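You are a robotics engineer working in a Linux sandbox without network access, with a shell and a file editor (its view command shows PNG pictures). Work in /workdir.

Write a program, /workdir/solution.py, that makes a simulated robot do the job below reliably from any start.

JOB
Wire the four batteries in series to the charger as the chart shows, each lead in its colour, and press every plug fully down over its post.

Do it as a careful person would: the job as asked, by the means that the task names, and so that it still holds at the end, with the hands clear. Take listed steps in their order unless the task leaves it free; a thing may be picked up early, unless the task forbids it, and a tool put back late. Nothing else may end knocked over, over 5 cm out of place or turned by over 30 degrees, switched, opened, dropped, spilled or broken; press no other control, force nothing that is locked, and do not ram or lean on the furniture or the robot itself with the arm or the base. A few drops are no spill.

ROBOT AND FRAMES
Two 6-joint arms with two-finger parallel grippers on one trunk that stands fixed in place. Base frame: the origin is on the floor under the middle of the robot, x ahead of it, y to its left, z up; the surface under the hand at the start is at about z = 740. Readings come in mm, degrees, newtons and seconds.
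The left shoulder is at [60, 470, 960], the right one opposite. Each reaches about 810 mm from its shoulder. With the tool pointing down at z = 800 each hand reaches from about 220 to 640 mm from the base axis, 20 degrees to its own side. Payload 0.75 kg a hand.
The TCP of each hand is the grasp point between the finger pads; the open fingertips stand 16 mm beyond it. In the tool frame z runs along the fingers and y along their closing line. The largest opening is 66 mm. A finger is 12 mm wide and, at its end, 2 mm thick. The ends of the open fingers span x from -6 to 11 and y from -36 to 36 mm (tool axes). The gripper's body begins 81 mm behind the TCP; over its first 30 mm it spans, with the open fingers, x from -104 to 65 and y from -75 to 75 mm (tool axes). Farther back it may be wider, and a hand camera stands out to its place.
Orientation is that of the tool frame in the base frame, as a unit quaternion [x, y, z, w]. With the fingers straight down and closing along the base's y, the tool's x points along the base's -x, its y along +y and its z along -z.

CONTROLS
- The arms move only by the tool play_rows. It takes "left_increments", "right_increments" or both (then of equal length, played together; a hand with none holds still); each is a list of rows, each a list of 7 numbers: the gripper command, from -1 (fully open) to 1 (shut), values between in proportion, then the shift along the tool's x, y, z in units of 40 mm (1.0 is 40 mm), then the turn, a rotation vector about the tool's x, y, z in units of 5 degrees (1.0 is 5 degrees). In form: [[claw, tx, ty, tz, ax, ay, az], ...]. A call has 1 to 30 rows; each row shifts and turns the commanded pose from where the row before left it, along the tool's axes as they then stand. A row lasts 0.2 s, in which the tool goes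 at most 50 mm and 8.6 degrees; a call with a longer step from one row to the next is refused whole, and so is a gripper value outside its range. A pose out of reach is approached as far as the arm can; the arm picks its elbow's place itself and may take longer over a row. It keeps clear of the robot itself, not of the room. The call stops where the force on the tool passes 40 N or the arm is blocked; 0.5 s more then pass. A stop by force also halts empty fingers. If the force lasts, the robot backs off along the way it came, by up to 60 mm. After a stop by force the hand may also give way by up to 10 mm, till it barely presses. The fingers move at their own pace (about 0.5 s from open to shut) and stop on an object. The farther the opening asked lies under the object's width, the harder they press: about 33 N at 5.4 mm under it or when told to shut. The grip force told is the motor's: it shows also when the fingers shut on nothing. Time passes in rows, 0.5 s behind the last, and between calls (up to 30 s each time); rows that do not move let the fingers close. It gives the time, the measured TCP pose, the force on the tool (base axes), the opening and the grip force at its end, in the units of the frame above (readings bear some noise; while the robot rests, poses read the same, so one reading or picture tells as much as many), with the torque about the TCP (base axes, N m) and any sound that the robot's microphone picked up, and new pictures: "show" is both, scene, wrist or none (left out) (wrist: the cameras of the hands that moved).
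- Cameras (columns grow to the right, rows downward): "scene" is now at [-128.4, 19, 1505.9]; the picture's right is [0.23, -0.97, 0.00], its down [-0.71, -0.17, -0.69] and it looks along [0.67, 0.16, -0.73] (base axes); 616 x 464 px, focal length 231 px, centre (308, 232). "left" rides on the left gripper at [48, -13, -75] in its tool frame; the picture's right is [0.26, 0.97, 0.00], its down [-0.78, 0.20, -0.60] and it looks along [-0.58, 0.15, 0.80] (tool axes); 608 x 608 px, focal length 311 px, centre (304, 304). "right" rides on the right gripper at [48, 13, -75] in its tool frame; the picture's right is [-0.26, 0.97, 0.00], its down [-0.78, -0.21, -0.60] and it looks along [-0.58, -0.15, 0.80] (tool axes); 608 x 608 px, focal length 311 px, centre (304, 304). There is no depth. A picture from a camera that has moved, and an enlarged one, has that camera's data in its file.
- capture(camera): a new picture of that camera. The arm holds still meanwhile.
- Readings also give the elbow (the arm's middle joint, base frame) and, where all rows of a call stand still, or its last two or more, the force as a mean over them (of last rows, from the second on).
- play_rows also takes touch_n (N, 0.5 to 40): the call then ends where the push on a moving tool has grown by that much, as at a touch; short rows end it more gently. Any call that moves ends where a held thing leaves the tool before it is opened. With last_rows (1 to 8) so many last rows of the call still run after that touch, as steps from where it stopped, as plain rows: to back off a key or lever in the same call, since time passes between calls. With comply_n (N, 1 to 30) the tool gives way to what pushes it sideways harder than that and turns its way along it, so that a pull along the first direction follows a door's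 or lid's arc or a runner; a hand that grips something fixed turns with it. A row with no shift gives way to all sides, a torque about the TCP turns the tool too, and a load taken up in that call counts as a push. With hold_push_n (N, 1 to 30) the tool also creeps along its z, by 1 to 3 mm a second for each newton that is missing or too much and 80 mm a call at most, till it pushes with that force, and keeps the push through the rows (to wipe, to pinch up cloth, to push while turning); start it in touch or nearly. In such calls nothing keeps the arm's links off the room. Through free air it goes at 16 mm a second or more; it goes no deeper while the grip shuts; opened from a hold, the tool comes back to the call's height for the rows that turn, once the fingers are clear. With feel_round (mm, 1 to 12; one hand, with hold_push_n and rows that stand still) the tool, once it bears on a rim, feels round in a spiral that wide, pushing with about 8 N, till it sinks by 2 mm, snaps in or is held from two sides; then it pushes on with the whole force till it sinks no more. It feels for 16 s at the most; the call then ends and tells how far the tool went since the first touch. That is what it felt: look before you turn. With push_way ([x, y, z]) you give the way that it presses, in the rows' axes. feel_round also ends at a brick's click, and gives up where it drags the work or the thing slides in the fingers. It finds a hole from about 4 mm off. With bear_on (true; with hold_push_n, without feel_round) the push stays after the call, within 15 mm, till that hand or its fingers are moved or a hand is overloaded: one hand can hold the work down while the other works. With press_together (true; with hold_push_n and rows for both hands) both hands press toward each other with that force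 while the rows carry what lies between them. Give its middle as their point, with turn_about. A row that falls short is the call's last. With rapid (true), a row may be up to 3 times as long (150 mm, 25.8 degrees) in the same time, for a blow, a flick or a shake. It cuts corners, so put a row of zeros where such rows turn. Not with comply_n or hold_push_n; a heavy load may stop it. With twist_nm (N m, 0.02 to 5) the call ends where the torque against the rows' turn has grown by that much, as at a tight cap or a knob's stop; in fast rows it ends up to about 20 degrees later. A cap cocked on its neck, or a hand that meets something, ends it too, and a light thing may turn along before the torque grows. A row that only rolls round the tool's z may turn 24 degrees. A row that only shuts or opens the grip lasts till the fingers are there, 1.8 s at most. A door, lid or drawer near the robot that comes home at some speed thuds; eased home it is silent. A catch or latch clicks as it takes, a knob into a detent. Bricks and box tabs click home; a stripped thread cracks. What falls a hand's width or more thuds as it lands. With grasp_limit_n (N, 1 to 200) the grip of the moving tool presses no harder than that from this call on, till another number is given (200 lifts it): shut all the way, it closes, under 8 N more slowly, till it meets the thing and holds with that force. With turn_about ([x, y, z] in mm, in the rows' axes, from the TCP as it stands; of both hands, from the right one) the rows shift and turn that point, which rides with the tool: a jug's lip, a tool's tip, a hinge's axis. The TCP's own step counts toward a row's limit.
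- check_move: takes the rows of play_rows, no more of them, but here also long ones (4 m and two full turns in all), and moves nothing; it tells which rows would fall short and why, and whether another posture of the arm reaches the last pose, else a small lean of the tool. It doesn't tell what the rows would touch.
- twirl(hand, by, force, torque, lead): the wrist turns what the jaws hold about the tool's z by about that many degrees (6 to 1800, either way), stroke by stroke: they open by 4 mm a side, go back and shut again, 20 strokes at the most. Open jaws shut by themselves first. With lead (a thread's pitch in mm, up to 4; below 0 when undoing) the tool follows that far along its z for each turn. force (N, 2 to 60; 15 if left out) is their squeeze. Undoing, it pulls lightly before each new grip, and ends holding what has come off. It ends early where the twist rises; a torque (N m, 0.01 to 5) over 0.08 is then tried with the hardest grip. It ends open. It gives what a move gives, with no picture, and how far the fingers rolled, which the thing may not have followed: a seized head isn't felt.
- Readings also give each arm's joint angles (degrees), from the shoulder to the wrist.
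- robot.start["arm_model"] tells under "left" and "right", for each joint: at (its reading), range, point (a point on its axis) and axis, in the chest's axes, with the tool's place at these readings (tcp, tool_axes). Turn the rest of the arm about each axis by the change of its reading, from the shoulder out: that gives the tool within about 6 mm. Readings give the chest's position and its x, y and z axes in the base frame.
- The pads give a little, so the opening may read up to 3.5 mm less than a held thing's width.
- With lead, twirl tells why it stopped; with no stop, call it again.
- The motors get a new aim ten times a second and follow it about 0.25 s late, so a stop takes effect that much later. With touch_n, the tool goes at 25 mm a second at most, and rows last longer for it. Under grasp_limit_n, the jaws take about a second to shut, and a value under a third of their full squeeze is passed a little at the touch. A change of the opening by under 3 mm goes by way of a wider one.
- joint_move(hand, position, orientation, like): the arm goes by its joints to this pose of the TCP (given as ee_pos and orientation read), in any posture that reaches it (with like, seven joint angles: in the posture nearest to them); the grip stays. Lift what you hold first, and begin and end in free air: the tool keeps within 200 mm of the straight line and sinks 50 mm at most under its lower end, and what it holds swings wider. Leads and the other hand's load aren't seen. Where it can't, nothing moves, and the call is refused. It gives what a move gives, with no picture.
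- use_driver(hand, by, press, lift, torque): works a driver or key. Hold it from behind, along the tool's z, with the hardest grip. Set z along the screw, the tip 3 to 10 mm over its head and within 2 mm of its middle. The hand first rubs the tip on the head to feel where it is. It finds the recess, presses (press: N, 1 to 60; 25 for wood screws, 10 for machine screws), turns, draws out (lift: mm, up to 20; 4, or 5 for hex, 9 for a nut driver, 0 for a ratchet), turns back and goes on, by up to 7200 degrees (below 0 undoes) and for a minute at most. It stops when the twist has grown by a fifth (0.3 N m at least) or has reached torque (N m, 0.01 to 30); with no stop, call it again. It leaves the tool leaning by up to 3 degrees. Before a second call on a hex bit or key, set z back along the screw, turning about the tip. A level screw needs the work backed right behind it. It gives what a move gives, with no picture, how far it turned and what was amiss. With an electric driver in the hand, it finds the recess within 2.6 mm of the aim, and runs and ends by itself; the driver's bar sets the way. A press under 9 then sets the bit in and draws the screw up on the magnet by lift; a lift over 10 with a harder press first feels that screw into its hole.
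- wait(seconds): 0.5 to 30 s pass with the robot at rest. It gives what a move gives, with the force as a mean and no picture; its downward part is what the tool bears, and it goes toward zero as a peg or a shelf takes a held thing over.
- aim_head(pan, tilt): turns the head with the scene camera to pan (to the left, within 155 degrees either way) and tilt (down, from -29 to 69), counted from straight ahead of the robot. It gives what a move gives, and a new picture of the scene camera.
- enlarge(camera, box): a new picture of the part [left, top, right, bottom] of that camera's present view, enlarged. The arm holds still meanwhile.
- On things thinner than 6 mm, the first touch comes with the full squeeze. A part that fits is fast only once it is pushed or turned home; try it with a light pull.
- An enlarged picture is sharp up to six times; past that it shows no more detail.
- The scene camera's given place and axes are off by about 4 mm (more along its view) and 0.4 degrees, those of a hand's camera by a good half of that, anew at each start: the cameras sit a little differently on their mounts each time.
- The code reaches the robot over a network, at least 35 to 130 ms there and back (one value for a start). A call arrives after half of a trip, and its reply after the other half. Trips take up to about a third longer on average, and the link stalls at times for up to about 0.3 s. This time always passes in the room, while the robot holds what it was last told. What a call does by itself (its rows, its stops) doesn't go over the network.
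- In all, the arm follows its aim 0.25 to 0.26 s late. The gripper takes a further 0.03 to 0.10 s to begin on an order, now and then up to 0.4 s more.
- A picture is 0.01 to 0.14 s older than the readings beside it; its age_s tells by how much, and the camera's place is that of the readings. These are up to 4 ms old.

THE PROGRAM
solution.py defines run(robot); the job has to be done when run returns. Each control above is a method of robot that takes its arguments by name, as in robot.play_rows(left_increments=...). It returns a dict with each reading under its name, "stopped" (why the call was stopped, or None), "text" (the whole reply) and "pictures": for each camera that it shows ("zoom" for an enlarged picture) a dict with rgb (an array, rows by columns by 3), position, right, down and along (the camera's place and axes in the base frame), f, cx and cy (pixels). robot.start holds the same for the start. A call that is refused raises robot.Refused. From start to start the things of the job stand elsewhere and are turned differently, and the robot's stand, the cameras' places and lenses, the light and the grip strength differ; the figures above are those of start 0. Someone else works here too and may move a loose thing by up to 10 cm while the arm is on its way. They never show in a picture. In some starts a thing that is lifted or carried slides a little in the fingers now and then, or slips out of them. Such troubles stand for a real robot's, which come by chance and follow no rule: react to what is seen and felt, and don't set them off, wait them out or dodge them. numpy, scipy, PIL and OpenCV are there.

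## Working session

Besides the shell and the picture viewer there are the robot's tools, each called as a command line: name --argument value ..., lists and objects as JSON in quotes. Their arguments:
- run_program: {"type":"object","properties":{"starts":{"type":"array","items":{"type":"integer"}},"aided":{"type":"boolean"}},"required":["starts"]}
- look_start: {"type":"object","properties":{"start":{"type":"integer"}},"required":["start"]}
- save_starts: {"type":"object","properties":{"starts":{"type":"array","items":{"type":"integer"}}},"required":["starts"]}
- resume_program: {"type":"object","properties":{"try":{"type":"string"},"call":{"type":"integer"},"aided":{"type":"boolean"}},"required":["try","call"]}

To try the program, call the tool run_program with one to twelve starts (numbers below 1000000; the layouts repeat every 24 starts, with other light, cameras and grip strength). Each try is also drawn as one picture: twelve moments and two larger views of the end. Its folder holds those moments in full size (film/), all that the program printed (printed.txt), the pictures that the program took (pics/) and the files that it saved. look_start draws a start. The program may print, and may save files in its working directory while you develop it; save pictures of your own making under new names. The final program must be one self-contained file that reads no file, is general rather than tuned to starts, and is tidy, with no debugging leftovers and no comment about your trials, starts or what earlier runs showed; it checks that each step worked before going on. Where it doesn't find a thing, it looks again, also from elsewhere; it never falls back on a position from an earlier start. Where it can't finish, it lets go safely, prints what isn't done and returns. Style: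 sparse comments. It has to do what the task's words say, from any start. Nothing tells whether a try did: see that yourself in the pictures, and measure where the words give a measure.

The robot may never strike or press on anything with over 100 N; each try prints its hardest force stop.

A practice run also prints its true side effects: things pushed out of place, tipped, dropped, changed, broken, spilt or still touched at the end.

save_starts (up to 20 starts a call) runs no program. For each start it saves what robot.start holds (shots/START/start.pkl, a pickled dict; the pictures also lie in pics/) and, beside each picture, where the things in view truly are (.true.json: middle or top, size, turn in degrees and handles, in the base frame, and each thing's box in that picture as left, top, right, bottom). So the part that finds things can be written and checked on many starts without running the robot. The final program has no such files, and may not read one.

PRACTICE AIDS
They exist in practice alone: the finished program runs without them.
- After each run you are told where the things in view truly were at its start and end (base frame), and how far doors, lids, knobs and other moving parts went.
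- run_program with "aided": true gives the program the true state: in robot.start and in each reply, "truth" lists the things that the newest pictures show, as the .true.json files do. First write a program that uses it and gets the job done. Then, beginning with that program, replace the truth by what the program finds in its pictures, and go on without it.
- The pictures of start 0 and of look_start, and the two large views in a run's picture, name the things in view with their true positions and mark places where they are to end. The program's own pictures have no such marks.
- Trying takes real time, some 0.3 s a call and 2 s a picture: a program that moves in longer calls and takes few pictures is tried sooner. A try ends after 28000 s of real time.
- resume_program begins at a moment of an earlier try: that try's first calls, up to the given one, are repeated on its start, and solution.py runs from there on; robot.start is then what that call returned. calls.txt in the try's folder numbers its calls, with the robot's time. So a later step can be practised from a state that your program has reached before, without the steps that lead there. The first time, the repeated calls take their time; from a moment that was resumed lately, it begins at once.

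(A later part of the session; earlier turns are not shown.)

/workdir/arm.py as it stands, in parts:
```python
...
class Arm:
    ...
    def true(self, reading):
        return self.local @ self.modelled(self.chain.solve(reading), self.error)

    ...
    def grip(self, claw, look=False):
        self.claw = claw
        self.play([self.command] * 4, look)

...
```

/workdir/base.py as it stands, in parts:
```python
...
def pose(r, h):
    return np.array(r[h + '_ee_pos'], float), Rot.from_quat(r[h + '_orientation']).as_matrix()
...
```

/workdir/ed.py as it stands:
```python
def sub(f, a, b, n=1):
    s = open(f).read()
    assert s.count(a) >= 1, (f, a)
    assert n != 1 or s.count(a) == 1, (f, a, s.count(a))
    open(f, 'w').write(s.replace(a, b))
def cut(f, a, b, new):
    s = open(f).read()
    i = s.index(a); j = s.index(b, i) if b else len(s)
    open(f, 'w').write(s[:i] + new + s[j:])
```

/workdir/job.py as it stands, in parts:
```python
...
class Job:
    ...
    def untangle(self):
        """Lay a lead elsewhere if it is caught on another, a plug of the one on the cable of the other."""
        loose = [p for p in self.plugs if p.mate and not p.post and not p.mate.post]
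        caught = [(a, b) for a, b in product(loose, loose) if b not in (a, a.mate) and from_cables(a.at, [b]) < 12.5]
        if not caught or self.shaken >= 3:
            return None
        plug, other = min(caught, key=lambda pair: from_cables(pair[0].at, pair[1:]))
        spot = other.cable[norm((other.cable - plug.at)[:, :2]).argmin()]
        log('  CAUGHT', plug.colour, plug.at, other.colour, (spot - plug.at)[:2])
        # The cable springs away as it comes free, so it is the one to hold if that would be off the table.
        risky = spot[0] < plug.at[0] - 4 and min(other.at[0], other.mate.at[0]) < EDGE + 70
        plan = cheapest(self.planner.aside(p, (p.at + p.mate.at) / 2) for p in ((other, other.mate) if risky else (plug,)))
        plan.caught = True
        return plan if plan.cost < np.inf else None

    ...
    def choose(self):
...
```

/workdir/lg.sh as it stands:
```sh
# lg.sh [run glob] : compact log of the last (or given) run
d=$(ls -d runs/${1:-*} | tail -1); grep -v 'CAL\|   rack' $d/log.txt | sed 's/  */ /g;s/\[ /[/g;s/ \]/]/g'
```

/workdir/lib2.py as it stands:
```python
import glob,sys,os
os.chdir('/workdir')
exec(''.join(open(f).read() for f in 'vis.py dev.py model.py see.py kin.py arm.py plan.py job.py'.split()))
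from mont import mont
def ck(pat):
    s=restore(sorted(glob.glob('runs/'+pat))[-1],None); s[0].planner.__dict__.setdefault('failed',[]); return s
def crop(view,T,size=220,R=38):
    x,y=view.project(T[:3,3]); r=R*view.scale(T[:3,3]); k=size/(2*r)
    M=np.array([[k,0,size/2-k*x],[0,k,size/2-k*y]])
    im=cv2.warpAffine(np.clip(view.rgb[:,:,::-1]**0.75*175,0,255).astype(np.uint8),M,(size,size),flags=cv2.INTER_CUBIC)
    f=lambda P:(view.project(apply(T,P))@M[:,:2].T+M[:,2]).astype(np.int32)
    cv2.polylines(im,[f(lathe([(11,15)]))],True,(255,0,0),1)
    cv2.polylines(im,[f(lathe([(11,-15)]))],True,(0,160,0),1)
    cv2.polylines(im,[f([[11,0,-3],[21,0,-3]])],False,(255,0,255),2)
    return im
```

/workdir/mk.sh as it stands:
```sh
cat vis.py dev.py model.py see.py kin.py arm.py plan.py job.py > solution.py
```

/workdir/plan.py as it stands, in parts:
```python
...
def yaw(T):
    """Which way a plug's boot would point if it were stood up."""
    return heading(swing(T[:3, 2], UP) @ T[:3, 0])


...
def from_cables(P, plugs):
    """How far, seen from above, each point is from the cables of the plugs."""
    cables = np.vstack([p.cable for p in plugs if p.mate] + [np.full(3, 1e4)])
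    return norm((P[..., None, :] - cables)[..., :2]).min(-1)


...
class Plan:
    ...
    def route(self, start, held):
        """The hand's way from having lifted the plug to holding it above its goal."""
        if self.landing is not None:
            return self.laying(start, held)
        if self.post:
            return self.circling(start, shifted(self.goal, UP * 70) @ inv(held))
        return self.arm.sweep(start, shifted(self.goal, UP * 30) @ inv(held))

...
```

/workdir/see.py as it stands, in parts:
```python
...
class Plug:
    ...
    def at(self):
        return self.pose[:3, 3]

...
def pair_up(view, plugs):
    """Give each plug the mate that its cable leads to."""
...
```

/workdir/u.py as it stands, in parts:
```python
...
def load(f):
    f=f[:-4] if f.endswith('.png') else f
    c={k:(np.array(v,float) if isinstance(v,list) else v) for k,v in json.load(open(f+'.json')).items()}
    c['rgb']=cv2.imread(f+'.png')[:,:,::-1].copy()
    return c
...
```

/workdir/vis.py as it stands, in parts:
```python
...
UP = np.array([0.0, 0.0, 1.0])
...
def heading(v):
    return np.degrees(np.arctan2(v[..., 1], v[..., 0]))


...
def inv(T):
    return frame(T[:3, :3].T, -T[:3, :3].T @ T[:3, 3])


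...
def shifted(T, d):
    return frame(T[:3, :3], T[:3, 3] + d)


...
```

```bash
cd /workdir; sh mk.sh; cat > t38.py <<'E'
exec(open('lib2.py').read())
def log(*a): print('   ',*a)
for pat in sys.argv[1:]:
    job=ck(pat)[0]; job.shaken=0
    for p in job.plugs: p.lead=None; p.mate=None
    pair_up(job.bench,job.plugs)
    job.planner.tables={}
    t=time.time(); p=job.choose()
    print(pat,'%.0fs'%(time.time()-t),p.caught,p.arm.side,p.plug.colour,p.plug.at.round(),p.plug.post,'->',p.post or p.goal[:3,3].round(),'boot %.0f'%yaw(p.goal),'' if p.landing is None else 'lay %.0f'%heading(p.landing-p.goal[:3,3]),'cost %.1f'%p.cost, 'az %.0f tilt %.0f' % (heading(-p.grip[:3, 0]), np.degrees(np.arcsin(-p.grip[2, 0]))), p.grip[:3,3], 'route', [T[:3,3].round() for T in p.route(shifted(p.plug.pose@p.grip,35*UP),inv(p.grip))[:3]])
E
python3 t38.py '038_start101/ck_0006_plan*' '038_start113/ck_0006_plan*' '036_start89/ck_0006_plan*' '036_start58/ck_0006_plan*' '036_start86/ck_0006_plan*' '038_start118/ck_0006_plan*'
```

```text
      CAUGHT yellow [ 343.1 -278.3  755.3] black [-8.   0.9]
       route room 53 n 36
038_start101/ck_0006_plan* 3s True right black [ 333. -369.  755.] None -> [ 420. -400.  756.] boot 90 lay 90 cost 1.0 az -0 tilt 30 [-4.1  0.  10.1] route [array([ 331., -336.,  842.]), array([ 330., -303.,  892.]), array([ 328., -253.,  933.])]
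      CAUGHT yellow [359.8 257.6 755.4] red [-9.  -2.8]
       route room 52 n 38
038_start113/ck_0006_plan* 2s True left red [339. 308. 755.] None -> [445. 300. 756.] boot -110 lay -110 cost 0.5 az -0 tilt 35 [-5.4  0.  10.6] route [array([346., 275., 842.]), array([353., 242., 892.]), array([363., 194., 933.])]
      CAUGHT yellow [354.6 257.2 755.2] red [-5.7 -3.5]
       route room 53 n 59
036_start89/ck_0006_plan* 1s True left red [333. 308. 755.] None -> [370. 100. 756.] boot 70 lay 70 cost 0.6 az -10 tilt 30 [-4.   0.7 10.1] route [array([341., 274., 842.]), array([348., 242., 892.]), array([359., 193., 933.])]
      CAUGHT yellow [408.  -27.3 755.2] yellow [  5.2 -10.8]
       route room 66 n 49
036_start58/ck_0006_plan* 1s True right yellow [408. -27. 755.] None -> [ 445. -300.  756.] boot -70 lay -70 cost 6.1 az 140 tilt 25 [ 3.6 -3.  20.6] route [array([397., -59., 842.]), array([387., -91., 892.]), array([ 371., -139.,  933.])]
      CAUGHT yellow [380.1 252.6 755.2] red [10.4  6.5]
       route room 64 n 38
036_start86/ck_0006_plan* 1s True left yellow [380. 253. 755.] None -> [345. 250. 756.] boot -90 lay -90 cost 3.6 az 120 tilt 30 [ 2.7 -4.8 20.4] route [array([370., 220., 842.]), array([360., 188., 892.]), array([346., 141., 933.])]
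       route room 45 n 72
038_start118/ck_0006_plan* 9s False right black [ 390. -160.  756.] None -> charger - boot 130 lay 175 cost 4.4 az -10 tilt 30 [-4.   0.7 10.1] route [array([ 395., -192.,  842.]), array([ 400., -226.,  893.]), array([ 407., -275.,  933.])]
```

```bash
cd /workdir; python3 - <<'E'
from ed import *
sub('job.py', "from_cables(a.at, [b]) < 12.5]", "from_cables(a.at, [b]) < 11.5]")
E
sh mk.sh; python3 -c "import solution"; rm -rf runs/00* runs/01* runs/02*; free -m
```

```text
               total        used        free      shared  buff/cache   available
Mem:            3984         309        2779          13        1113        3675
Swap:              0           0           0
```

run_program --starts '[293,41,24,27,67]'

```text
start 293: the program ran to its end; ended at 713 s after 355 calls; force stops 0; side effects: none; picture: runs/043_start293/film.png
truly, at the start (base frame, mm): red lead middle [447.0, 306.0, 746.0]; red plug middle [472.0, 408.0, 755.0], turned -107.0 degrees; red plug middle [411.0, 206.0, 755.0], turned 73.0 degrees; yellow lead middle [358.0, 156.0, 746.0]; yellow plug middle [339.0, 259.0, 755.0], turned -77.0 degrees; yellow plug middle [386.0, 54.0, 755.0], turned 103.0 degrees; yellow lead middle [409.0, 33.0, 746.0]; yellow plug middle [382.0, 136.0, 755.0], turned -77.0 degrees; yellow plug middle [428.0, -70.0, 755.0], turned 103.0 degrees; yellow lead middle [359.0, -176.0, 746.0]; yellow plug middle [384.0, -73.0, 755.0], turned -102.0 degrees; yellow plug middle [342.0, -280.0, 755.0], turned 79.0 degrees; black lead middle [331.0, -266.0, 745.0]; black plug middle [322.0, -161.0, 755.0], turned -89.0 degrees; black plug middle [331.0, -371.0, 755.0], turned 94.0 degrees
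truly, at the end (base frame, mm): red lead middle [519.0, 173.0, 845.0]; red plug middle [550.0, 225.0, 850.0], turned 179.0 degrees; red plug middle [592.0, 133.0, 850.0], turned -179.0 degrees; yellow lead middle [512.0, 65.0, 854.0]; yellow plug middle [593.0, 36.0, 850.0], turned -157.0 degrees; yellow plug middle [509.0, 131.0, 850.0], turned -161.0 degrees; yellow lead middle [547.0, -10.0, 845.0]; yellow plug middle [512.0, 33.0, 850.0], turned -101.0 degrees; yellow plug middle [593.0, -55.0, 850.0], turned 148.0 degrees; yellow lead middle [537.0, -123.0, 844.0]; yellow plug middle [593.0, -151.0, 850.0], turned 164.0 degrees; yellow plug middle [512.0, -62.0, 850.0], turned -100.0 degrees; black lead middle [527.0, -204.0, 820.0]; black plug middle [552.0, -242.0, 850.0], turned 141.0 degrees; black plug middle [514.0, -157.0, 850.0], turned -81.0 degrees
All plugs are down on their posts.

start 41: the program ran to its end; ended at 688 s after 344 calls; force stops 0; side effects: none; picture: runs/043_start41/film.png
truly, at the start (base frame, mm): red lead middle [362.0, 203.0, 746.0]; red plug middle [335.0, 305.0, 755.0], turned -78.0 degrees; red plug middle [380.0, 99.0, 755.0], turned 102.0 degrees; yellow lead middle [336.0, 151.0, 746.0]; yellow plug middle [355.0, 255.0, 755.0], turned -98.0 degrees; yellow plug middle [326.0, 45.0, 755.0], turned 82.0 degrees; yellow lead middle [433.0, -16.0, 746.0]; yellow plug middle [433.0, 89.0, 755.0], turned -92.0 degrees; yellow plug middle [425.0, -122.0, 755.0], turned 88.0 degrees; yellow lead middle [358.0, -154.0, 746.0]; yellow plug middle [334.0, -51.0, 755.0], turned -74.0 degrees; yellow plug middle [392.0, -254.0, 755.0], turned 106.0 degrees; black lead middle [453.0, -343.0, 746.0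]; black plug middle [444.0, -238.0, 755.0], turned -88.0 degrees; black plug middle [453.0, -449.0, 755.0], turned 92.0 degrees
truly, at the end (base frame, mm): red lead middle [520.0, 170.0, 843.0]; red plug middle [551.0, 225.0, 850.0], turned 179.0 degrees; red plug middle [593.0, 132.0, 850.0], turned -167.0 degrees; yellow lead middle [505.0, 73.0, 842.0]; yellow plug middle [509.0, 132.0, 850.0], turned -174.0 degrees; yellow plug middle [592.0, 37.0, 850.0], turned -178.0 degrees; yellow lead middle [548.0, -14.0, 845.0]; yellow plug middle [513.0, 33.0, 850.0], turned -96.0 degrees; yellow plug middle [593.0, -56.0, 850.0], turned 156.0 degrees; yellow lead middle [538.0, -120.0, 844.0]; yellow plug middle [593.0, -151.0, 850.0], turned 163.0 degrees; yellow plug middle [512.0, -62.0, 850.0], turned -102.0 degrees; black plug middle [551.0, -242.0, 850.0], turned 141.0 degrees; black plug middle [515.0, -157.0, 850.0], turned -69.0 degrees
All plugs are down on their posts.

start 24: the program ran to its end; ended at 1003 s after 482 calls; force stops 0; side effects: none; picture: runs/043_start24/film.png
truly, at the start (base frame, mm): red lead middle [422.0, 259.0, 746.0]; red plug middle [407.0, 364.0, 755.0], turned -85.0 degrees; red plug middle [426.0, 154.0, 755.0], turned 95.0 degrees; yellow lead middle [364.0, 142.0, 746.0]; yellow plug middle [381.0, 246.0, 755.0], turned -97.0 degrees; yellow plug middle [354.0, 37.0, 755.0], turned 82.0 degrees; yellow lead middle [409.0, -6.0, 746.0]; yellow plug middle [405.0, 99.0, 755.0], turned -90.0 degrees; yellow plug middle [405.0, -112.0, 755.0], turned 88.0 degrees; yellow lead middle [362.0, -153.0, 746.0]; yellow plug middle [402.0, -55.0, 755.0], turned -110.0 degrees; yellow plug middle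 [333.0, -254.0, 755.0], turned 70.0 degrees; black lead middle [372.0, -203.0, 746.0]; black plug middle [327.0, -107.0, 755.0], turned -67.0 degrees; black plug middle [408.0, -302.0, 755.0], turned 113.0 degrees
truly, at the end (base frame, mm): red lead middle [518.0, 176.0, 839.0]; red plug middle [551.0, 225.0, 850.0], turned 178.0 degrees; red plug middle [593.0, 133.0, 850.0], turned 174.0 degrees; yellow lead middle [510.0, 69.0, 854.0]; yellow plug middle [593.0, 36.0, 850.0], turned -165.0 degrees; yellow plug middle [509.0, 132.0, 850.0], turned -169.0 degrees; yellow lead middle [545.0, -22.0, 845.0]; yellow plug middle [512.0, 33.0, 850.0], turned -103.0 degrees; yellow plug middle [593.0, -56.0, 850.0], turned 157.0 degrees; yellow lead middle [548.0, -123.0, 842.0]; yellow plug middle [593.0, -153.0, 850.0], turned -172.0 degrees; yellow plug middle [513.0, -62.0, 850.0], turned -89.0 degrees; black lead middle [543.0, -202.0, 855.0]; black plug middle [551.0, -242.0, 850.0], turned 142.0 degrees; black plug middle [513.0, -157.0, 850.0], turned -88.0 degrees
Starting the step anew: the yellow plug cannot go onto 4 + the way it is held
Starting the step anew: the plug slipped out of the fingers
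All plugs are down on their posts.

start 27: the program ran to its end; ended at 923 s after 460 calls; force stops 0; side effects: none; picture: runs/043_start27/film.png
truly, at the start (base frame, mm): red lead middle [477.0, 270.0, 746.0]; red plug middle [520.0, 367.0, 755.0], turned -117.0 degrees; red plug middle [426.0, 178.0, 755.0], turned 63.0 degrees; yellow lead middle [313.0, 43.0, 746.0]; yellow plug middle [312.0, 149.0, 755.0], turned -87.0 degrees; yellow plug middle [322.0, -62.0, 755.0], turned 93.0 degrees; yellow lead middle [401.0, -15.0, 746.0]; yellow plug middle [378.0, 88.0, 755.0], turned -79.0 degrees; yellow plug middle [414.0, -120.0, 755.0], turned 99.0 degrees; yellow lead middle [389.0, -134.0, 746.0]; yellow plug middle [398.0, -29.0, 755.0], turned -90.0 degrees; yellow plug middle [389.0, -240.0, 755.0], turned 87.0 degrees; black lead middle [404.0, -279.0, 746.0]; black plug middle [409.0, -174.0, 755.0], turned -95.0 degrees; black plug middle [390.0, -384.0, 755.0], turned 85.0 degrees
truly, at the end (base frame, mm): red lead middle [519.0, 173.0, 841.0]; red plug middle [550.0, 226.0, 851.0], turned 177.0 degrees; red plug middle [592.0, 133.0, 850.0], turned -178.0 degrees; yellow lead middle [506.0, -20.0, 841.0]; yellow plug middle [593.0, -57.0, 850.0], turned 171.0 degrees; yellow plug middle [508.0, 37.0, 850.0], turned -176.0 degrees; yellow lead middle [518.0, -127.0, 848.0]; yellow plug middle [513.0, -62.0, 850.0], turned -84.0 degrees; yellow plug middle [593.0, -151.0, 850.0], turned 163.0 degrees; yellow lead middle [505.0, 76.0, 841.0]; yellow plug middle [508.0, 132.0, 850.0], turned -176.0 degrees; yellow plug middle [593.0, 38.0, 850.0], turned 174.0 degrees; black lead middle [541.0, -222.0, 847.0];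 black plug middle [515.0, -157.0, 850.0], turned -70.0 degrees; black plug middle [550.0, -247.0, 851.0], turned -156.0 degrees
Starting the step anew: the yellow plug cannot go onto 3 + the way it is held
Starting the step anew: the plug slipped out of the fingers
All plugs are down on their posts.

start 67: the program ran to its end; ended at 744 s after 370 calls; force stops 1, the hardest at 40 N; side effects: none; picture: runs/043_start67/film.png
truly, at the start (base frame, mm): red lead middle [352.0, 197.0, 745.0]; red plug middle [367.0, 301.0, 755.0], turned -101.0 degrees; red plug middle [328.0, 94.0, 755.0], turned 80.0 degrees; yellow lead middle [336.0, 108.0, 745.0]; yellow plug middle [365.0, 209.0, 756.0], turned -103.0 degrees; yellow plug middle [317.0, 4.0, 755.0], turned 78.0 degrees; yellow lead middle [417.0, 6.0, 746.0]; yellow plug middle [405.0, 111.0, 755.0], turned -86.0 degrees; yellow plug middle [420.0, -100.0, 755.0], turned 94.0 degrees; yellow lead middle [425.0, -254.0, 746.0]; yellow plug middle [366.0, -166.0, 755.0], turned -53.0 degrees; yellow plug middle [492.0, -335.0, 755.0], turned 127.0 degrees; black lead middle [444.0, -336.0, 746.0]; black plug middle [426.0, -232.0, 755.0], turned -82.0 degrees; black plug middle [454.0, -441.0, 755.0], turned 98.0 degrees
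truly, at the end (base frame, mm): red lead middle [519.0, 178.0, 839.0]; red plug middle [593.0, 134.0, 850.0], turned 160.0 degrees; red plug middle [551.0, 225.0, 850.0], turned 178.0 degrees; yellow lead middle [514.0, 61.0, 857.0]; yellow plug middle [593.0, 35.0, 850.0], turned -149.0 degrees; yellow plug middle [509.0, 131.0, 850.0], turned -156.0 degrees; yellow lead middle [547.0, -17.0, 845.0]; yellow plug middle [513.0, 33.0, 850.0], turned -95.0 degrees; yellow plug middle [593.0, -55.0, 850.0], turned 156.0 degrees; yellow lead middle [515.0, -142.0, 846.0]; yellow plug middle [512.0, -62.0, 850.0], turned -102.0 degrees; yellow plug middle [593.0, -153.0, 850.0], turned -165.0 degrees; black lead middle [522.0, -211.0, 848.0]; black plug middle [550.0, -244.0, 850.0], turned 174.0 degrees; black plug middle [512.0, -157.0, 850.0], turned -108.0 degrees
Starting the step anew: the left arm stopped: stopped in row 2 (left hand): the force on the tool passed its limit at 40 N (the readings are from after the stop); the commanded pose is now the measured one
All plugs are down on their posts.
```

```bash
cd /workdir; ls runs/043_start27 | head -50 | tr '\n' ' '; for s in 24 27 67; do echo "== $s"; sh lg.sh 043_start$s | grep -E "PLAN|RETRY|CAUGHT|TURNED|adapt -?[0-9]+ ([5-9]|1[0-9]|inf)|FREE|second|press" | cut -c1-170; done
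```

```text
calls.txt ck_0006_plan.pkl ck_0022_step.pkl ck_0027_plan.pkl ck_0034_mount.pkl ck_0058_step.pkl ck_0063_plan.pkl ck_0070_mount.pkl ck_0090_step.pkl ck_0094_plan.pkl ck_0104_step.pkl ck_0108_plan.pkl ck_0115_mount.pkl ck_0136_step.pkl ck_0140_plan.pkl ck_0149_mount.pkl ck_0174_step.pkl ck_0178_plan.pkl ck_0186_mount.pkl ck_0207_step.pkl ck_0211_plan.pkl ck_0219_mount.pkl ck_0226_step.pkl ck_0229_plan.pkl ck_0237_mount.pkl ck_0257_step.pkl ck_0261_plan.pkl ck_0271_mount.pkl ck_0296_step.pkl ck_0300_plan.pkl ck_0312_step.pkl ck_0315_plan.pkl ck_0323_mount.pkl ck_0343_step.pkl ck_0347_plan.pkl ck_0355_mount.pkl ck_0374_step.pkl ck_0378_plan.pkl ck_0385_mount.pkl ck_0405_step.pkl ck_0409_plan.pkl ck_0417_mount.pkl ck_0455_step.pkl film film.png log.txt pics printed.txt solution.py == 24
 6 CAUGHT yellow [394.1 -46.6 755.1] yellow [6.1 -0.3]
 6 PLAN right yellow p[394.1 -46.6 755.1] tilt 1 boot -109/0 -> [345. -250. 756.] boot -90 lay -90 cost 5.8 grip az 70 tilt 30 [63. 67. 50. -32. 71. 117.]
 25 PLAN right black p[323.8 -414.3 751.] tilt 90 boot -87/53 -> [420. -300. 759.4] boot -86 lay -90 cost 14.3 grip az 42 tilt 90 [19. 27. 129. -17. 25. -147.]
 27 PLAN right black p[351.2 -539.8 751.] tilt 90 boot 100/70 -> 4 - boot -80 lay -125 cost 20.5 grip az 150 tilt 65 [-30. 30. 134. 87. 21. 61.]
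 56 press [-0.2 -2. 0.3] F [-6.2 -1.6 23.2]
 62 FREE 4 - D 126 az -110 p[461. -266.7 751.] tilt 90 boot 21/-1 top rel 41 share 0.59 link 0.96
 62 PLAN right black p[461. -266.7 751.] tilt 90 boot 21/-1 -> charger - boot 140 cost 6.7 grip az -80 tilt 50 [7. 53. 88. 52. 53. 38.]
 90 press [-3.7 -0.1 0.6] F [5.9 -0.2 17.7]
 96 PLAN right yellow p[344. -463.3 755.4] tilt 2 boot 82/-1 -> 3 - boot -90 lay -135 cost 4.2 grip az 180 tilt 30 [20. 36. 119. -40. 45. 154.]
 123 press [-0.3 -3.5 -1.1] F [-3.9 -2.3 22.]
 129 FREE 3 - D 160 az -126 p[409.8 -182.3 751.] tilt 90 boot -21/81 top rel 16 share 0.72 link 0.96
 129 PLAN right yellow p[409.8 -182.3 751.] tilt 90 boot -21/81 -> 4 + boot 170 cost 3.7 grip az -170 tilt 50 [28. 43. 113. 106. 23. 40.]
 134 held [0.8 -0.1 11.7] [-53.2 1.5 -21.2] 0.81 TURNED 16
 134 adapt -48 inf
 134 RETRY the yellow plug cannot go onto 4 + the way it is held
 142 FREE 3 - D 158 az -126 p[410.8 -180.7 751.] tilt 90 boot -30/69 top rel 7 share 0.41 link 0.96
 142 second inf stand 24.7
 142 PLAN right yellow p[504.6 -53.7 850.] tilt 0 boot -88/0 -> 3 - boot -100 lay -145 cost 9.9 grip az 170 tilt 25 [37. 57. 50. 20. 54. -50.]
 168 press [-0.7 0.7 -0.5] F [10.8 9.2 24.3]
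 174 FREE 3 - D 156 az -135 p[393.7 -163.1 751.] tilt 90 boot -39/41 top rel 6 share 0.73 link 0.97
 174 second 13.6 stand 21.9
 174 PLAN right yellow p[393.7 -163.1 751.] tilt 90 boot -39/41 -> 4 + boot -120 cost 13.6 grip az -140 tilt 55 [34. 41. 115. 114. 16. 59.]
 176 second inf stand 17.6
 193 FREE 3 - D 180 az -113 p[433.2 -218.5 751.] tilt 90 boot 27/63 top rel 51 share 0.71 link 0.98
 193 second inf stand inf
 193 PLAN right yellow p[504.6 -53.7 850.] tilt 0 boot -101/0 -> 3 - boot -90 lay -135 cost 13.6 grip az 180 tilt 30 [37. 54. 57. 26. 47. -52.]
 221 press [0.6 -0.2 0.2] F [0.8 0.8 23.1]
 227 FREE 3 - D 152 az -130 p[406.5 -170.3 751.] tilt 90 boot 169/90 top rel 20 share 0.62 link 0.96
 227 PLAN right yellow p[406.5 -170.3 751.] tilt 90 boot 169/90 -> 4 + boot -180 cost 3.8 grip az 180 tilt 50 [29. 44. 112. 106. 23. 42.]
 266 press [-3.6 3.3 0.3] F [4.2 3.6 16.2]
 272 PLAN right yellow p[396.2 105.1 755.2] tilt 1 boot -87/-0 -> 2 - boot -100 lay -145 cost 9.1 grip az 170 tilt 40 [54. 68. 52. 39. 25. -57.]
 298 press [-2.2 -0.3 0.] F [-4.5 -4.9 22.3]
 304 FREE 2 - D 159 az -140 p[382.7 -60.1 751.] tilt 90 boot 5/55 top rel 55 share 0.60 link 0.97
 304 PLAN right yellow p[382.7 -60.1 751.] tilt 90 boot 5/55 -> 3 + boot 150 cost 5.5 grip az -150 tilt 50 [38. 54. 86. 64. 37. 76.]
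 329 press [-1.6 0.5 0.1] F [4.3 4.8 28.4]
 335 PLAN left yellow p[344.1 36.1 755.1] tilt 1 boot 80/0 -> 1 - boot -170 lay -125 cost 5.8 grip az 170 tilt 40 [-43. 54. 83. -62. 41. 112.]
 360 press [-0.7 0.3 -0.2] F [-3.7 2.7 30.1]
 366 FREE 1 - D 158 az -134 p[393.7 23.2 751.] tilt 90 boot 87/-3 top rel -49 share 0.74 link 0.97
 366 PLAN left yellow p[393.7 23.2 751.] tilt 90 boot 87/-3 -> 2 + boot -160 cost 4.0 grip az 90 tilt 50 [-66. 58. 78. 61. 37. 67.]
 400 press [0.5 1.7 0.2] F [-2.8 0.8 27.6]
 406 PLAN left red p[397.7 372. 755.2] tilt 1 boot -81/-1 -> charger + boot -180 lay -135 cost 6.3 grip az 160 tilt 25 [-30. 41. 104. 33. 47. -136.]
 432 press [-2.5 0.7 0.1] F [8.6 -4.2 22.1]
 438 FREE charger + D 165 az -146 p[408.9 137.4 751.] tilt 90 boot 98/8 top rel -26 share 0.78 link 0.96
 438 PLAN left red p[408.9 137.4 751.] tilt 90 boot 98/8 -> 1 + boot 170 cost 3.8 grip az 100 tilt 50 [-59. 50. 96. 70. 37. 52.]
 444 RETRY the plug slipped out of the fingers
 451 FREE charger + D 185 az -153 p[381.7 144.6 751.] tilt 90 boot 53/7 top rel -64 share 0.73 link 0.97
 451 second 16.6 stand inf
 451 PLAN left red p[381.7 144.6 751.] tilt 90 boot 53/7 -> 1 + boot 170 cost 16.6 grip az 90 tilt 65 [-51. 41. 105. 49. 14. 120.]
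 475 press [-0.3 0.1 0.3] F [4.9 -0.8 29.7]
== 27
 6 CAUGHT yellow [401.1 -28.1 755.2] yellow [8.7 0.9]
 6 PLAN right yellow p[401.1 -28.1 755.2] tilt 1 boot -87/0 -> [345. -350. 756.] boot 90 lay 90 cost 11.2 grip az 60 tilt 30 [63. 66. 51. -34. 67. 105.]
 27 PLAN right black p[412.6 -172.6 755.2] tilt 1 boot -94/-0 -> 4 - boot -70 lay -115 cost 5.2 grip az 180 tilt 30 [29. 44. 99. 56. 30. -105.]
 56 press [0.8 0.7 -0.9] F [0.5 1.7 27.6]
 63 FREE 4 - D 155 az -112 p[460.2 -299.2 751.] tilt 90 boot 10/70 top rel 31 share 0.56 link 0.89
 63 PLAN right black p[460.2 -299.2 751.] tilt 90 boot 10/70 -> charger - boot -150 cost 5.8 grip az -160 tilt 50 [5. 52. 91. 51. 55. 48.]
 88 press [2.2 -8.6 0.7] F [2. -1.9 27.1]
 94 PLAN right black p[559.5 -247.7 850.] tilt 0 boot -151/0 -> charger - boot -151 cost 0.0 grip az 180 tilt 30 [23. 39. 84. 6. 27. -10.]
 102 press [-1.7 1.3 1.6] F [5.3 2. 29.6]
 108 PLAN right yellow p[379.6 87. 755.2] tilt 1 boot -78/0 -> 3 - boot -80 lay -125 cost 10.2 grip az 170 tilt 35 [54. 67. 53. 35. 37. -62.]
 134 press [-2.3 -2.1 -0.3] F [-2.9 0. 13.6]
 140 FREE 3 - D 156 az -121 p[436.6 -193.9 751.] tilt 90 boot 23/86 top rel 55 share 0.56 link 0.98
 140 PLAN right yellow p[436.6 -193.9 751.] tilt 90 boot 23/86 -> 4 + boot 170 cost 5.6 grip az -170 tilt 50 [19. 54. 86. 54. 53. 44.]
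 172 press [-3.7 4.5 0.3] F [-10.5 -6. 36.1]
 178 PLAN left yellow p[325.1 -69.6 755.1] tilt 1 boot 90/-0 -> 2 - boot 170 lay -145 cost 8.8 grip az 170 tilt 40 [-54. 60. 71. -61. 31. 94.]
 205 press [-0.9 -1.4 0.2] F [-1.5 1.8 25.1]
 211 FREE 2 - D 163 az -154 p[369.6 -35.5 751.] tilt 90 boot 73/-3 top rel -43 share 0.74 link 0.96
 211 PLAN left yellow p[369.6 -35.5 751.] tilt 90 boot 73/-3 -> 3 + boot -150 cost 7.9 grip az 90 tilt 60 [-66. 58. 70. 36. 34. 102.]
 217 adapt -16 8.0
 220 held [11.4 -0.1 14.8] [-50.2 0.2 -27.6] 0.72 TURNED 21
 220 adapt -48 inf
 220 RETRY the yellow plug cannot go onto 3 + the way it is held
 229 FREE 2 - D 166 az -147 p[378.3 -56. 751.] tilt 90 boot 78/62 top rel -45 share 0.72 link 0.96
 229 PLAN left yellow p[378.3 -56. 751.] tilt 90 boot 78/62 -> 3 + boot 150 cost 7.7 grip az 150 tilt 55 [-69. 66. 55. 41. 46. 98.]
 235 adapt 32 10.1
 255 press [-1.6 0.4 0.4] F [5. -6. 17.9]
 261 PLAN right yellow p[362.3 -351.4 751.] tilt 90 boot 64/6 -> 1 - boot 160 lay -155 cost 15.9 grip az -100 tilt 55 [10. 51. 88. 17. 73. 27.]
 294 press [0.1 2.1 0.] F [-13.6 -17.2 29.2]
 300 FREE 1 - D 110 az -175 p[407. 120.8 751.] tilt 90 boot 71/29 top rel -24 share 0.58 link 0.98
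 300 PLAN left yellow p[407. 120.8 751.] tilt 90 boot 71/29 -> 2 + boot -180 cost 4.7 grip az 120 tilt 50 [-55. 44. 107. 104. 21. 44.]
 308 RETRY the plug slipped out of the fingers
 315 FREE 1 - D 145 az 175 p[371.6 141.8 751.] tilt 90 boot 47/13 top rel -38 share 0.65 link 0.97
 315 second inf stand inf
 315 PLAN left yellow p[516.5 129.7 850.] tilt 0 boot 160/0 -> 1 - boot -170 lay -125 cost 5.1 grip az 150 tilt 30 [-33. 42. 79. -18. 30. 29.]
 341 press [-1.1 1.2 0.2] F [-1.9 2.7 25.9]
 347 FREE 1 - D 139 az -137 p[415. 35. 751.] tilt 90 boot 87/13 top rel -46 share 0.74 link 0.96
 347 PLAN left yellow p[415. 35. 751.] tilt 90 boot 87/13 -> 2 + boot -170 cost 3.8 grip az 100 tilt 50 [-64. 58. 76. 57. 42. 76.]
 372 press [-0.3 1.4 0.1] F [-0.7 0.7 28.4]
 378 PLAN left red p[523.3 367.4 755.5] tilt 3 boot -113/-2 -> charger + boot -180 lay -135 cost 6.2 grip az 160 tilt 30 [-24. 48. 92. 50. 39. -112.]
 403 press [0.2 0.4 1.6] F [9.1 -4.4 16.7]
 409 FREE charger + D 156 az -143 p[432.7 129. 751.] tilt 90 boot 104/4 top rel -22 share 0.78 link 0.95
 409 PLAN left red p[432.7 129. 751.] tilt 90 boot 104/4 -> 1 + boot -180 cost 4.1 grip az 90 tilt 50 [-59. 54. 85. 55. 48. 66.]
 453 press [-0.2 1.8 0.7] F [-6. 1.8 33.]
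== 67
 6 CAUGHT red [324.3 91.5 755.1] yellow [0.6 -0.6]
 6 PLAN left red p[324.3 91.5 755.1] tilt 1 boot 80/0 -> [345. 450. 756.] boot -70 lay -70 cost 4.5 grip az 130 tilt 30 [-44. 55. 75. -31. 63. 126.]
 27 PLAN right black p[422.5 -225.1 755.3] tilt 2 boot -83/1 -> charger - boot 170 lay -145 cost 8.8 grip az -140 tilt 30 [21. 51. 80. 30. 65. -131.]
 57 press [-0.6 0.9 -0.2] F [9.5 5.2 14.9]
 63 FREE charger - D 158 az -154 p[412. -312.3 751.] tilt 90 boot 83/-7 top rel -33 share 0.70 link 0.92
 63 PLAN right black p[412. -312.3 751.] tilt 90 boot 83/-7 -> 4 - boot -110 cost 5.0 grip az 90 tilt 50 [42. 40. 124. -101. 35. -35.]
 87 press [-0.3 0.4 0.] F [0.8 1.4 29.5]
 93 PLAN right yellow p[360.4 -160.8 755.1] tilt 0 boot -53/-0 -> 3 - boot -100 lay -145 cost 4.6 grip az 180 tilt 30 [32. 48. 91. 41. 52. -122.]
 124 press [0.7 -1.3 -0.4] F [11.7 10.4 16.]
 130 FREE 3 - D 162 az -132 p[401.9 -175.2 751.] tilt 90 boot -20/10 top rel 22 share 0.65 link 0.98
 130 PLAN right yellow p[401.9 -175.2 751.] tilt 90 boot -20/10 -> 4 + boot -170 cost 4.8 grip az -100 tilt 50 [27. 43. 113. 107. 27. 38.]
 158 press [0.3 -1.7 1.] F [11.2 2.4 33.1]
 165 PLAN left yellow p[401.1 116.9 755.2] tilt 1 boot -82/0 -> 2 - boot -100 lay -145 cost 9.4 grip az 20 tilt 20 [-44. 47. 90. -14. 23. 32.]
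 189 press [1.1 0.2 -0.3] F [-7.8 7.3 23.]
 195 FREE 2 - D 163 az -137 p[391.1 -71.2 751.] tilt 90 boot -12/12 top rel 35 share 0.58 link 0.97
 195 PLAN right yellow p[391.1 -71.2 751.] tilt 90 boot -12/12 -> 3 + boot -180 cost 6.2 grip az -100 tilt 50 [40. 48. 99. 96. 23. 55.]
 219 press [-1.8 -0.4 -0.1] F [-7.9 -7.5 26.5]
 225 PLAN left yellow p[306.2 83. 751.] tilt 90 boot 34/76 -> 1 - boot -180 lay -135 cost 9.8 grip az -170 tilt 65 [-56. 69. 47. -4. 88. 4.]
 251 press [-1.9 1. 0.1] F [-0.1 3. 33.2]
 257 FREE 1 - D 139 az -141 p[401.2 48.3 751.] tilt 90 boot 73/-7 top rel -56 share 0.68 link 0.93
 257 PLAN left yellow p[401.2 48.3 751.] tilt 90 boot 73/-7 -> 2 + boot -150 cost 4.1 grip az 80 tilt 50 [-63. 54. 88. 73. 30. 74.]
 263 RETRY the left arm stopped: stopped in row 2 (left hand): the force on the tool passed its limit at 40 N (the readings are from after the stop); the commanded pose i
 271 FREE 1 - D 139 az -141 p[401.2 48.2 751.] tilt 90 boot 72/-8 top rel -56 share 0.71 link 0.93
 271 PLAN left yellow p[401.2 48.2 751.] tilt 90 boot 72/-8 -> 2 + boot -150 cost 6.1 grip az 80 tilt 50 [-63. 53. 88. 74. 29. 73.]
 297 press [-1.2 1.3 0.3] F [-13.3 7.3 26.8]
 303 PLAN left red p[349.8 452.4 755.7] tilt 4 boot -69/4 -> charger + boot -180 lay -135 cost 6.2 grip az 160 tilt 25 [-17. 32. 121. 36. 37. -138.]
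 328 press [-1.5 1.6 0.2] F [-12. 6.5 26.5]
 334 FREE charger + D 148 az -144 p[431.6 140.8 751.] tilt 90 boot 82/12 top rel -44 share 0.73 link 0.96
 334 PLAN left red p[431.6 140.8 751.] tilt 90 boot 82/12 -> 1 + boot 170 cost 3.9 grip az 100 tilt 50 [-54. 48. 100. 85. 29. 59.]
 363 press [0.3 3.3 0.9] F [10.8 -3.2 23.1]
```

View /workdir/runs/043_start27/film.png

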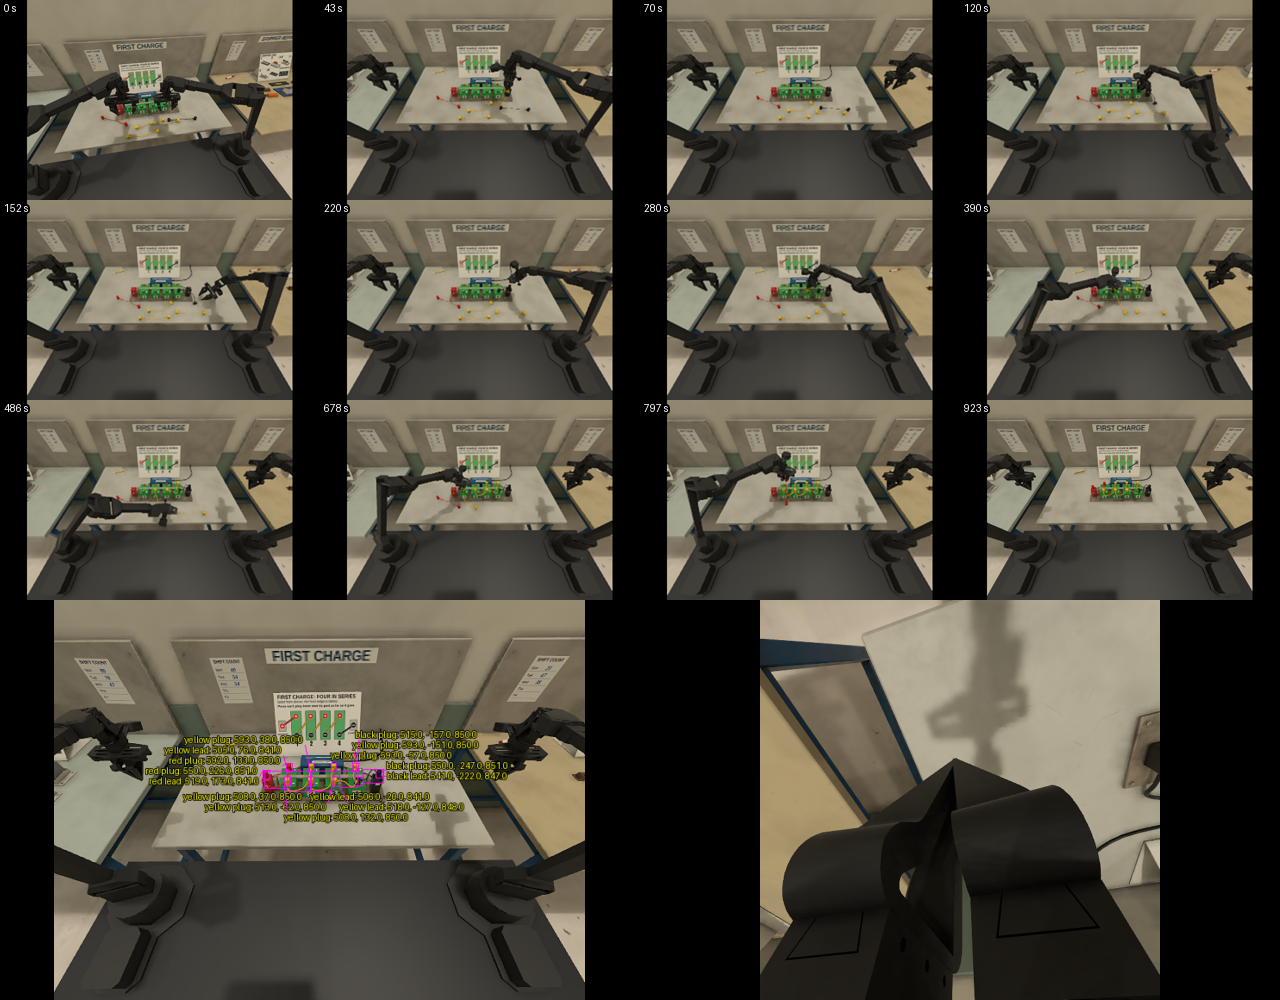

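```bash
cd /workdir; python3 - <<'E'
import json
for s in (3,0,5):
    th=json.load(open(f'shots/{s}/pics/000_scene.true.json'))['things']
    print(s,[(t['name'],t.get('centre'),t.get('top'),t.get('size')) for t in th if 'plug' not in t['name'] and 'lead' not in t['name']][:30])
E
sh lg.sh 043_start27 | grep -E "proud charger|posted charger"; sh lg.sh 043_start27 | awk '($1>=78 && $1<=103) || ($1>=392&&$1<=404)' | grep -v "proud\|held" | cut -c1-150
```

```text
3 []
0 []
5 []
 83 posted charger - [1.3 0.1 2.1] lean [-1.5 -4.6] 64/80 core 1.00
 94 proud charger - 1.2 [0.2 -1.4 0.7] [19.7 38.] core 1.00
 97 posted charger - [1.2 -0.7 -0.3] lean [2.6 -5.6] 37/60 core 1.00
 108 proud charger - 1.3 [0.2 -1.4 0.8] [19.4 38.] core 0.99
 140 proud charger - 1.3 [0.2 -1.4 0.7] [19.4 38.] core 1.00
 178 proud charger - -0.2 [-0.3 -0.5 -0.1] [19.5 38.] core 1.00
 211 proud charger - -0.2 [-0.3 -0.5 -0.1] [19.5 38.] core 1.00
 229 proud charger - -0.2 [-0.3 -0.5 -0.1] [19.5 38.] core 1.00
 261 proud charger - -0.2 [-0.3 -0.5 -0.1] [19.5 38.] core 1.00
 300 proud charger - -0.2 [-0.3 -0.5 -0.1] [19.5 38.] core 1.00
 315 proud charger - -0.2 [-0.3 -0.5 -0.1] [19.5 38.] core 1.00
 347 proud charger - -0.2 [-0.3 -0.5 -0.1] [19.5 38.] core 1.00
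 378 proud charger - -0.2 [-0.3 -0.5 -0.1] [19.5 38.] core 1.00
 398 posted charger + [0.3 0.1 3.6] lean [6.3 -1.2] 30/46 core 1.00
 409 proud charger - -0.2 [-0.3 -0.5 -0.1] [19.5 38.] core 1.00
 409 proud charger + -0.9 [-0.6 0.5 -0.6] [19.1 34.] core 1.00
 460 proud charger - -0.2 [-0.3 -0.5 -0.1] [19.5 38.] core 1.00
 460 proud charger + -0.8 [-0.4 0.3 -0.6] [19.2 34.] core 1.00
 78 sink 8 [0. -0.1 2.9] [-0.1 0.3 13.9]
 79 sink 10 [0.3 -0.3 2.] [0.5 0.1 18.3]
 83 posted charger - [1.3 0.1 2.1] lean [-1.5 -4.6] 64/80 core 1.00
 85 sink 5 [0.7 -0.5 3.5] [-0.6 -0.6 11.5]
 86 sink 12 [0.3 -2.1 1.9] [-1.1 -0.2 19.3]
 87 sink 20 [2.5 -7.7 1.] [-0.2 -2. 26.6]
 88 press [2.2 -8.6 0.7] F [2. -1.9 27.1]
 94 survey r[523 367]0.79/2~0.9 r[426 171]0.77/1~0.9 y[380 87]0.79/1~0.6 y[315 150]0.79/1~1.0 y[325 -70]0.78/1~1.0 y[362 -351]0.72/90~1.0 y[374 -133]0
 94 PLAN right black p[559.5 -247.7 850.] tilt 0 boot -151/0 -> charger - boot -151 cost 0.0 grip az 180 tilt 30 [23. 39. 84. 6. 27. -10.]
 97 posted charger - [1.2 -0.7 -0.3] lean [2.6 -5.6] 37/60 core 1.00
 99 sink 5 [-0.2 1.7 1.9] [0.8 1. 13.2]
 100 sink 12 [-0.5 1.4 1.7] [3. 1.1 20.2]
 101 sink 20 [-1.4 1.1 1.6] [4.8 3.1 29.2]
 102 press [-1.7 1.3 1.6] F [5.3 2. 29.6]
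 392 sink 6 [0.4 0.1 5.8] [1.4 -0.1 14.6]
 393 sink 8 [0.3 0.1 5.3] [-2.3 1. 16.1]
 394 sink 10 [0.2 0. 4.6] [-7.3 4.4 17.8]
 398 posted charger + [0.3 0.1 3.6] lean [6.3 -1.2] 30/46 core 1.00
 400 sink 5 [0.9 0.5 5.8] [6.4 -3.2 2.6]
 401 sink 12 [0.4 0.3 1.4] [1.4 -0.6 12.4]
 402 sink 20 [0.3 0.4 1.3] [9. -4.1 16.5]
 403 press [0.2 0.4 1.6] F [9.1 -4.4 16.7]
```

```bash
cd /workdir; head -c 900 shots/3/pics/000_scene.true.json; echo; ls runs/043_start27/pics | tail -12; sed -n '95,104p;398,405p' runs/043_start27/calls.txt | cut -c1-200; ls runs/043_start27/film; for d in runs/03[3-8]* runs/043*; do grep -h " press " $d/log.txt | sed 's/\[ */[/;s/  */ /g' | awk -v d=$d '{gsub(/\]/,"",$5); if ($5>0.9) printf "%s:%s:%s ", d, $1, $5}'; done
```

```text
{"time_s": 0.0, "things": [{"name": "red lead", "centre": [477.0, 270.0, 746.0], "corners": [[434.0, 194.0, 752.0], [434.0, 194.0, 752.0], [512.0, 351.0, 752.0], [512.0, 351.0, 752.0]], "top_z": 752.0, "box": [185, 249, 231, 266]}, {"name": "red plug", "centre": [520.0, 367.0, 755.0], "size": [31.0, 22.0, 30.0], "yaw": -117.0, "tilt": 0, "foot_top_z": [740.0, 770.0], "box": [174, 242, 186, 252]}, {"name": "red plug", "centre": [426.0, 178.0, 755.0], "size": [31.0, 22.0, 30.0], "yaw": 63.0, "tilt": 0, "foot_top_z": [740.0, 770.0], "box": [230, 262, 241, 273]}, {"name": "yellow lead", "centre": [313.0, 43.0, 746.0], "corners": [[313.0, 132.0, 752.0], [321.0, -44.0, 752.0], [321.0, -44.0, 752.0], [313.0, 132.0, 752.0]], "top_z": 752.0, "box": [249, 292, 310, 302]}, {"name": "yellow plug", "centre": [312.0, 149.0, 755.0], "size": [31.0, 22.0, 30.0], "yaw": -87.0, "tilt": 0, "foot_top_z": [74
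489_left.json
489_left.png
498_left.json
498_left.png
503_left.json
503_left.png
508_zoom.json
508_zoom.png
509_zoom.json
509_zoom.png
510_zoom.json
510_zoom.png
95 207.7 s play_rows
96 209.5 s play_rows
97 211.1 s play_rows
98 212.9 s play_rows
99 214.1 s play_rows
100 215.2 s play_rows
101 216.4 s play_rows
102 217.2 s play_rows
103 218.4 s play_rows
104 219.5 s play_rows
398 819.0 s play_rows
399 820.8 s play_rows
400 822.2 s play_rows
401 823.4 s play_rows
402 824.3 s play_rows
403 825.1 s play_rows
404 826.4 s play_rows
405 827.6 s play_rows
00_0s.png
01_43s.png
02_70s.png
03_120s.png
04_152s.png
05_220s.png
06_280s.png
07_390s.png
08_486s.png
09_678s.png
10_797s.png
11_923s.png
runs/034_start53:32:1. runs/034_start53:55:1. runs/034_start53:155:1.3 runs/035_start62:267:1.1 runs/038_start100:152:1.3 runs/038_start108:242:1. runs/038_start111:66:1.4 runs/038_start113:136:1.1 runs/043_start27:102:1.6 runs/043_start27:403:1.6 runs/043_start67:158:1. 
```

```bash
cd /workdir; ls runs/043_start27/pics | grep png | tr '\n' ' ' | cut -c1-3000; cat mont.py
```

```text
000_left.png 000_right.png 000_scene.png 004_scene.png 005_zoom.png 006_zoom.png 007_zoom.png 008_right.png 010_right.png 011_right.png 014_right.png 034_zoom.png 035_zoom.png 036_zoom.png 037_right.png 039_right.png 040_right.png 043_right.png 046_right.png 047_right.png 048_right.png 050_right.png 051_right.png 052_right.png 053_right.png 054_right.png 065_right.png 072_right.png 079_zoom.png 080_zoom.png 081_zoom.png 082_right.png 084_right.png 085_right.png 087_right.png 090_right.png 091_right.png 092_right.png 093_right.png 094_right.png 105_right.png 110_right.png 115_zoom.png 116_zoom.png 117_zoom.png 118_right.png 121_right.png 126_right.png 131_zoom.png 132_zoom.png 133_zoom.png 134_right.png 136_right.png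 137_right.png 139_right.png 142_right.png 143_right.png 144_right.png 145_right.png 146_right.png 157_right.png 162_right.png 167_zoom.png 168_zoom.png 169_zoom.png 170_right.png 172_right.png 173_right.png 174_right.png 175_right.png 176_right.png 178_right.png 179_right.png 181_right.png 182_right.png 183_right.png 184_right.png 185_right.png 186_right.png 187_right.png 188_right.png 189_right.png 190_right.png 198_right.png 204_right.png 209_zoom.png 210_zoom.png 211_zoom.png 213_left.png 214_left.png 215_left.png 218_left.png 220_left.png 221_left.png 222_left.png 224_left.png 225_left.png 226_left.png 227_left.png 228_left.png 235_left.png 241_left.png 245_zoom.png 246_zoom.png 247_zoom.png 249_left.png 250_left.png 252_left.png 254_left.png 256_left.png 257_left.png 265_zoom.png 266_zoom.png 267_zoom.png 269_left.png 271_left.png 272_left.png 274_left.png 276_left.png 277_left.png 278_left.png 279_left.png 280_left.png 290_left.png 295_left.png 299_zoom.png 300_zoom.png 301_zoom.png 302_right.png 304_right.png 305_right.png 306_right.png 307_right.png 309_right.png 312_right.png 313_right.png 314_right.png 316_right.png 317_right.png 318_right.png 319_right.png 320_right.png 321_right.png 329_right.png 336_right.png 341_zoom.png 342_zoom.png 343_zoom.png 345_left.png 346_left.png 347_left.png 348_left.png 349_left.png 351_left.png 357_zoom.png 358_zoom.png 359_zoom.png 360_left.png 361_left.png 362_left.png 365_left.png 367_left.png 368_left.png 370_left.png 371_left.png 372_left.png 381_left.png 386_left.png 390_zoom.png 391_zoom.png 392_zoom.png 395_left.png 396_left.png 397_left.png 399_left.png 401_left.png 402_left.png 403_left.png 404_left.png 405_left.png 413_left.png 419_left.png 423_zoom.png 424_zoom.png 425_zoom.png 426_left.png 427_left.png 428_left.png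 430_left.png 433_left.png 434_left.png 435_left.png 436_left.png 437_left.png 446_left.png 451_left.png 455_zoom.png 456_zoom.png 457_zoom.png 460_left.png 461_left.png 462_left.png 464_left.png 466_left.png 467_left.png 468_left.png 469_left.png 470_left.png 471_left.png 472_left.png 473_left.png 474_left.png 475_left.png 476_left.png 477_left.png 478_left.png 479_left.png 480_left.png 481_left.png 482_left.png 483_left.png 485_left.png 486_left.png 487_left.png 488_l
import sys,cv2,numpy as np
def mont(files,cols,out,scale=1.0,labels=None):
    ims=[cv2.imread(f) if isinstance(f,str) else f for f in files]
    ims=[cv2.resize(i,None,fx=scale,fy=scale,interpolation=cv2.INTER_AREA if scale<1 else cv2.INTER_CUBIC) for i in ims]
    h=max(i.shape[0] for i in ims);w=max(i.shape[1] for i in ims)
    rows=(len(ims)+cols-1)//cols
    M=np.zeros((rows*h,cols*w,3),np.uint8)
    for k,i in enumerate(ims):
        i=i.copy()
        if labels: cv2.putText(i,str(labels[k]),(4,16),0,0.55,(255,0,255),2)
        M[k//cols*h:k//cols*h+i.shape[0],k%cols*w:k%cols*w+i.shape[1]]=i
    cv2.imwrite(out,M)
if __name__=='__main__':
    import os
    mont(sys.argv[4:],int(sys.argv[2]),sys.argv[1],float(sys.argv[3]),[os.path.basename(f)[:-4] for f in sys.argv[4:]])
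```

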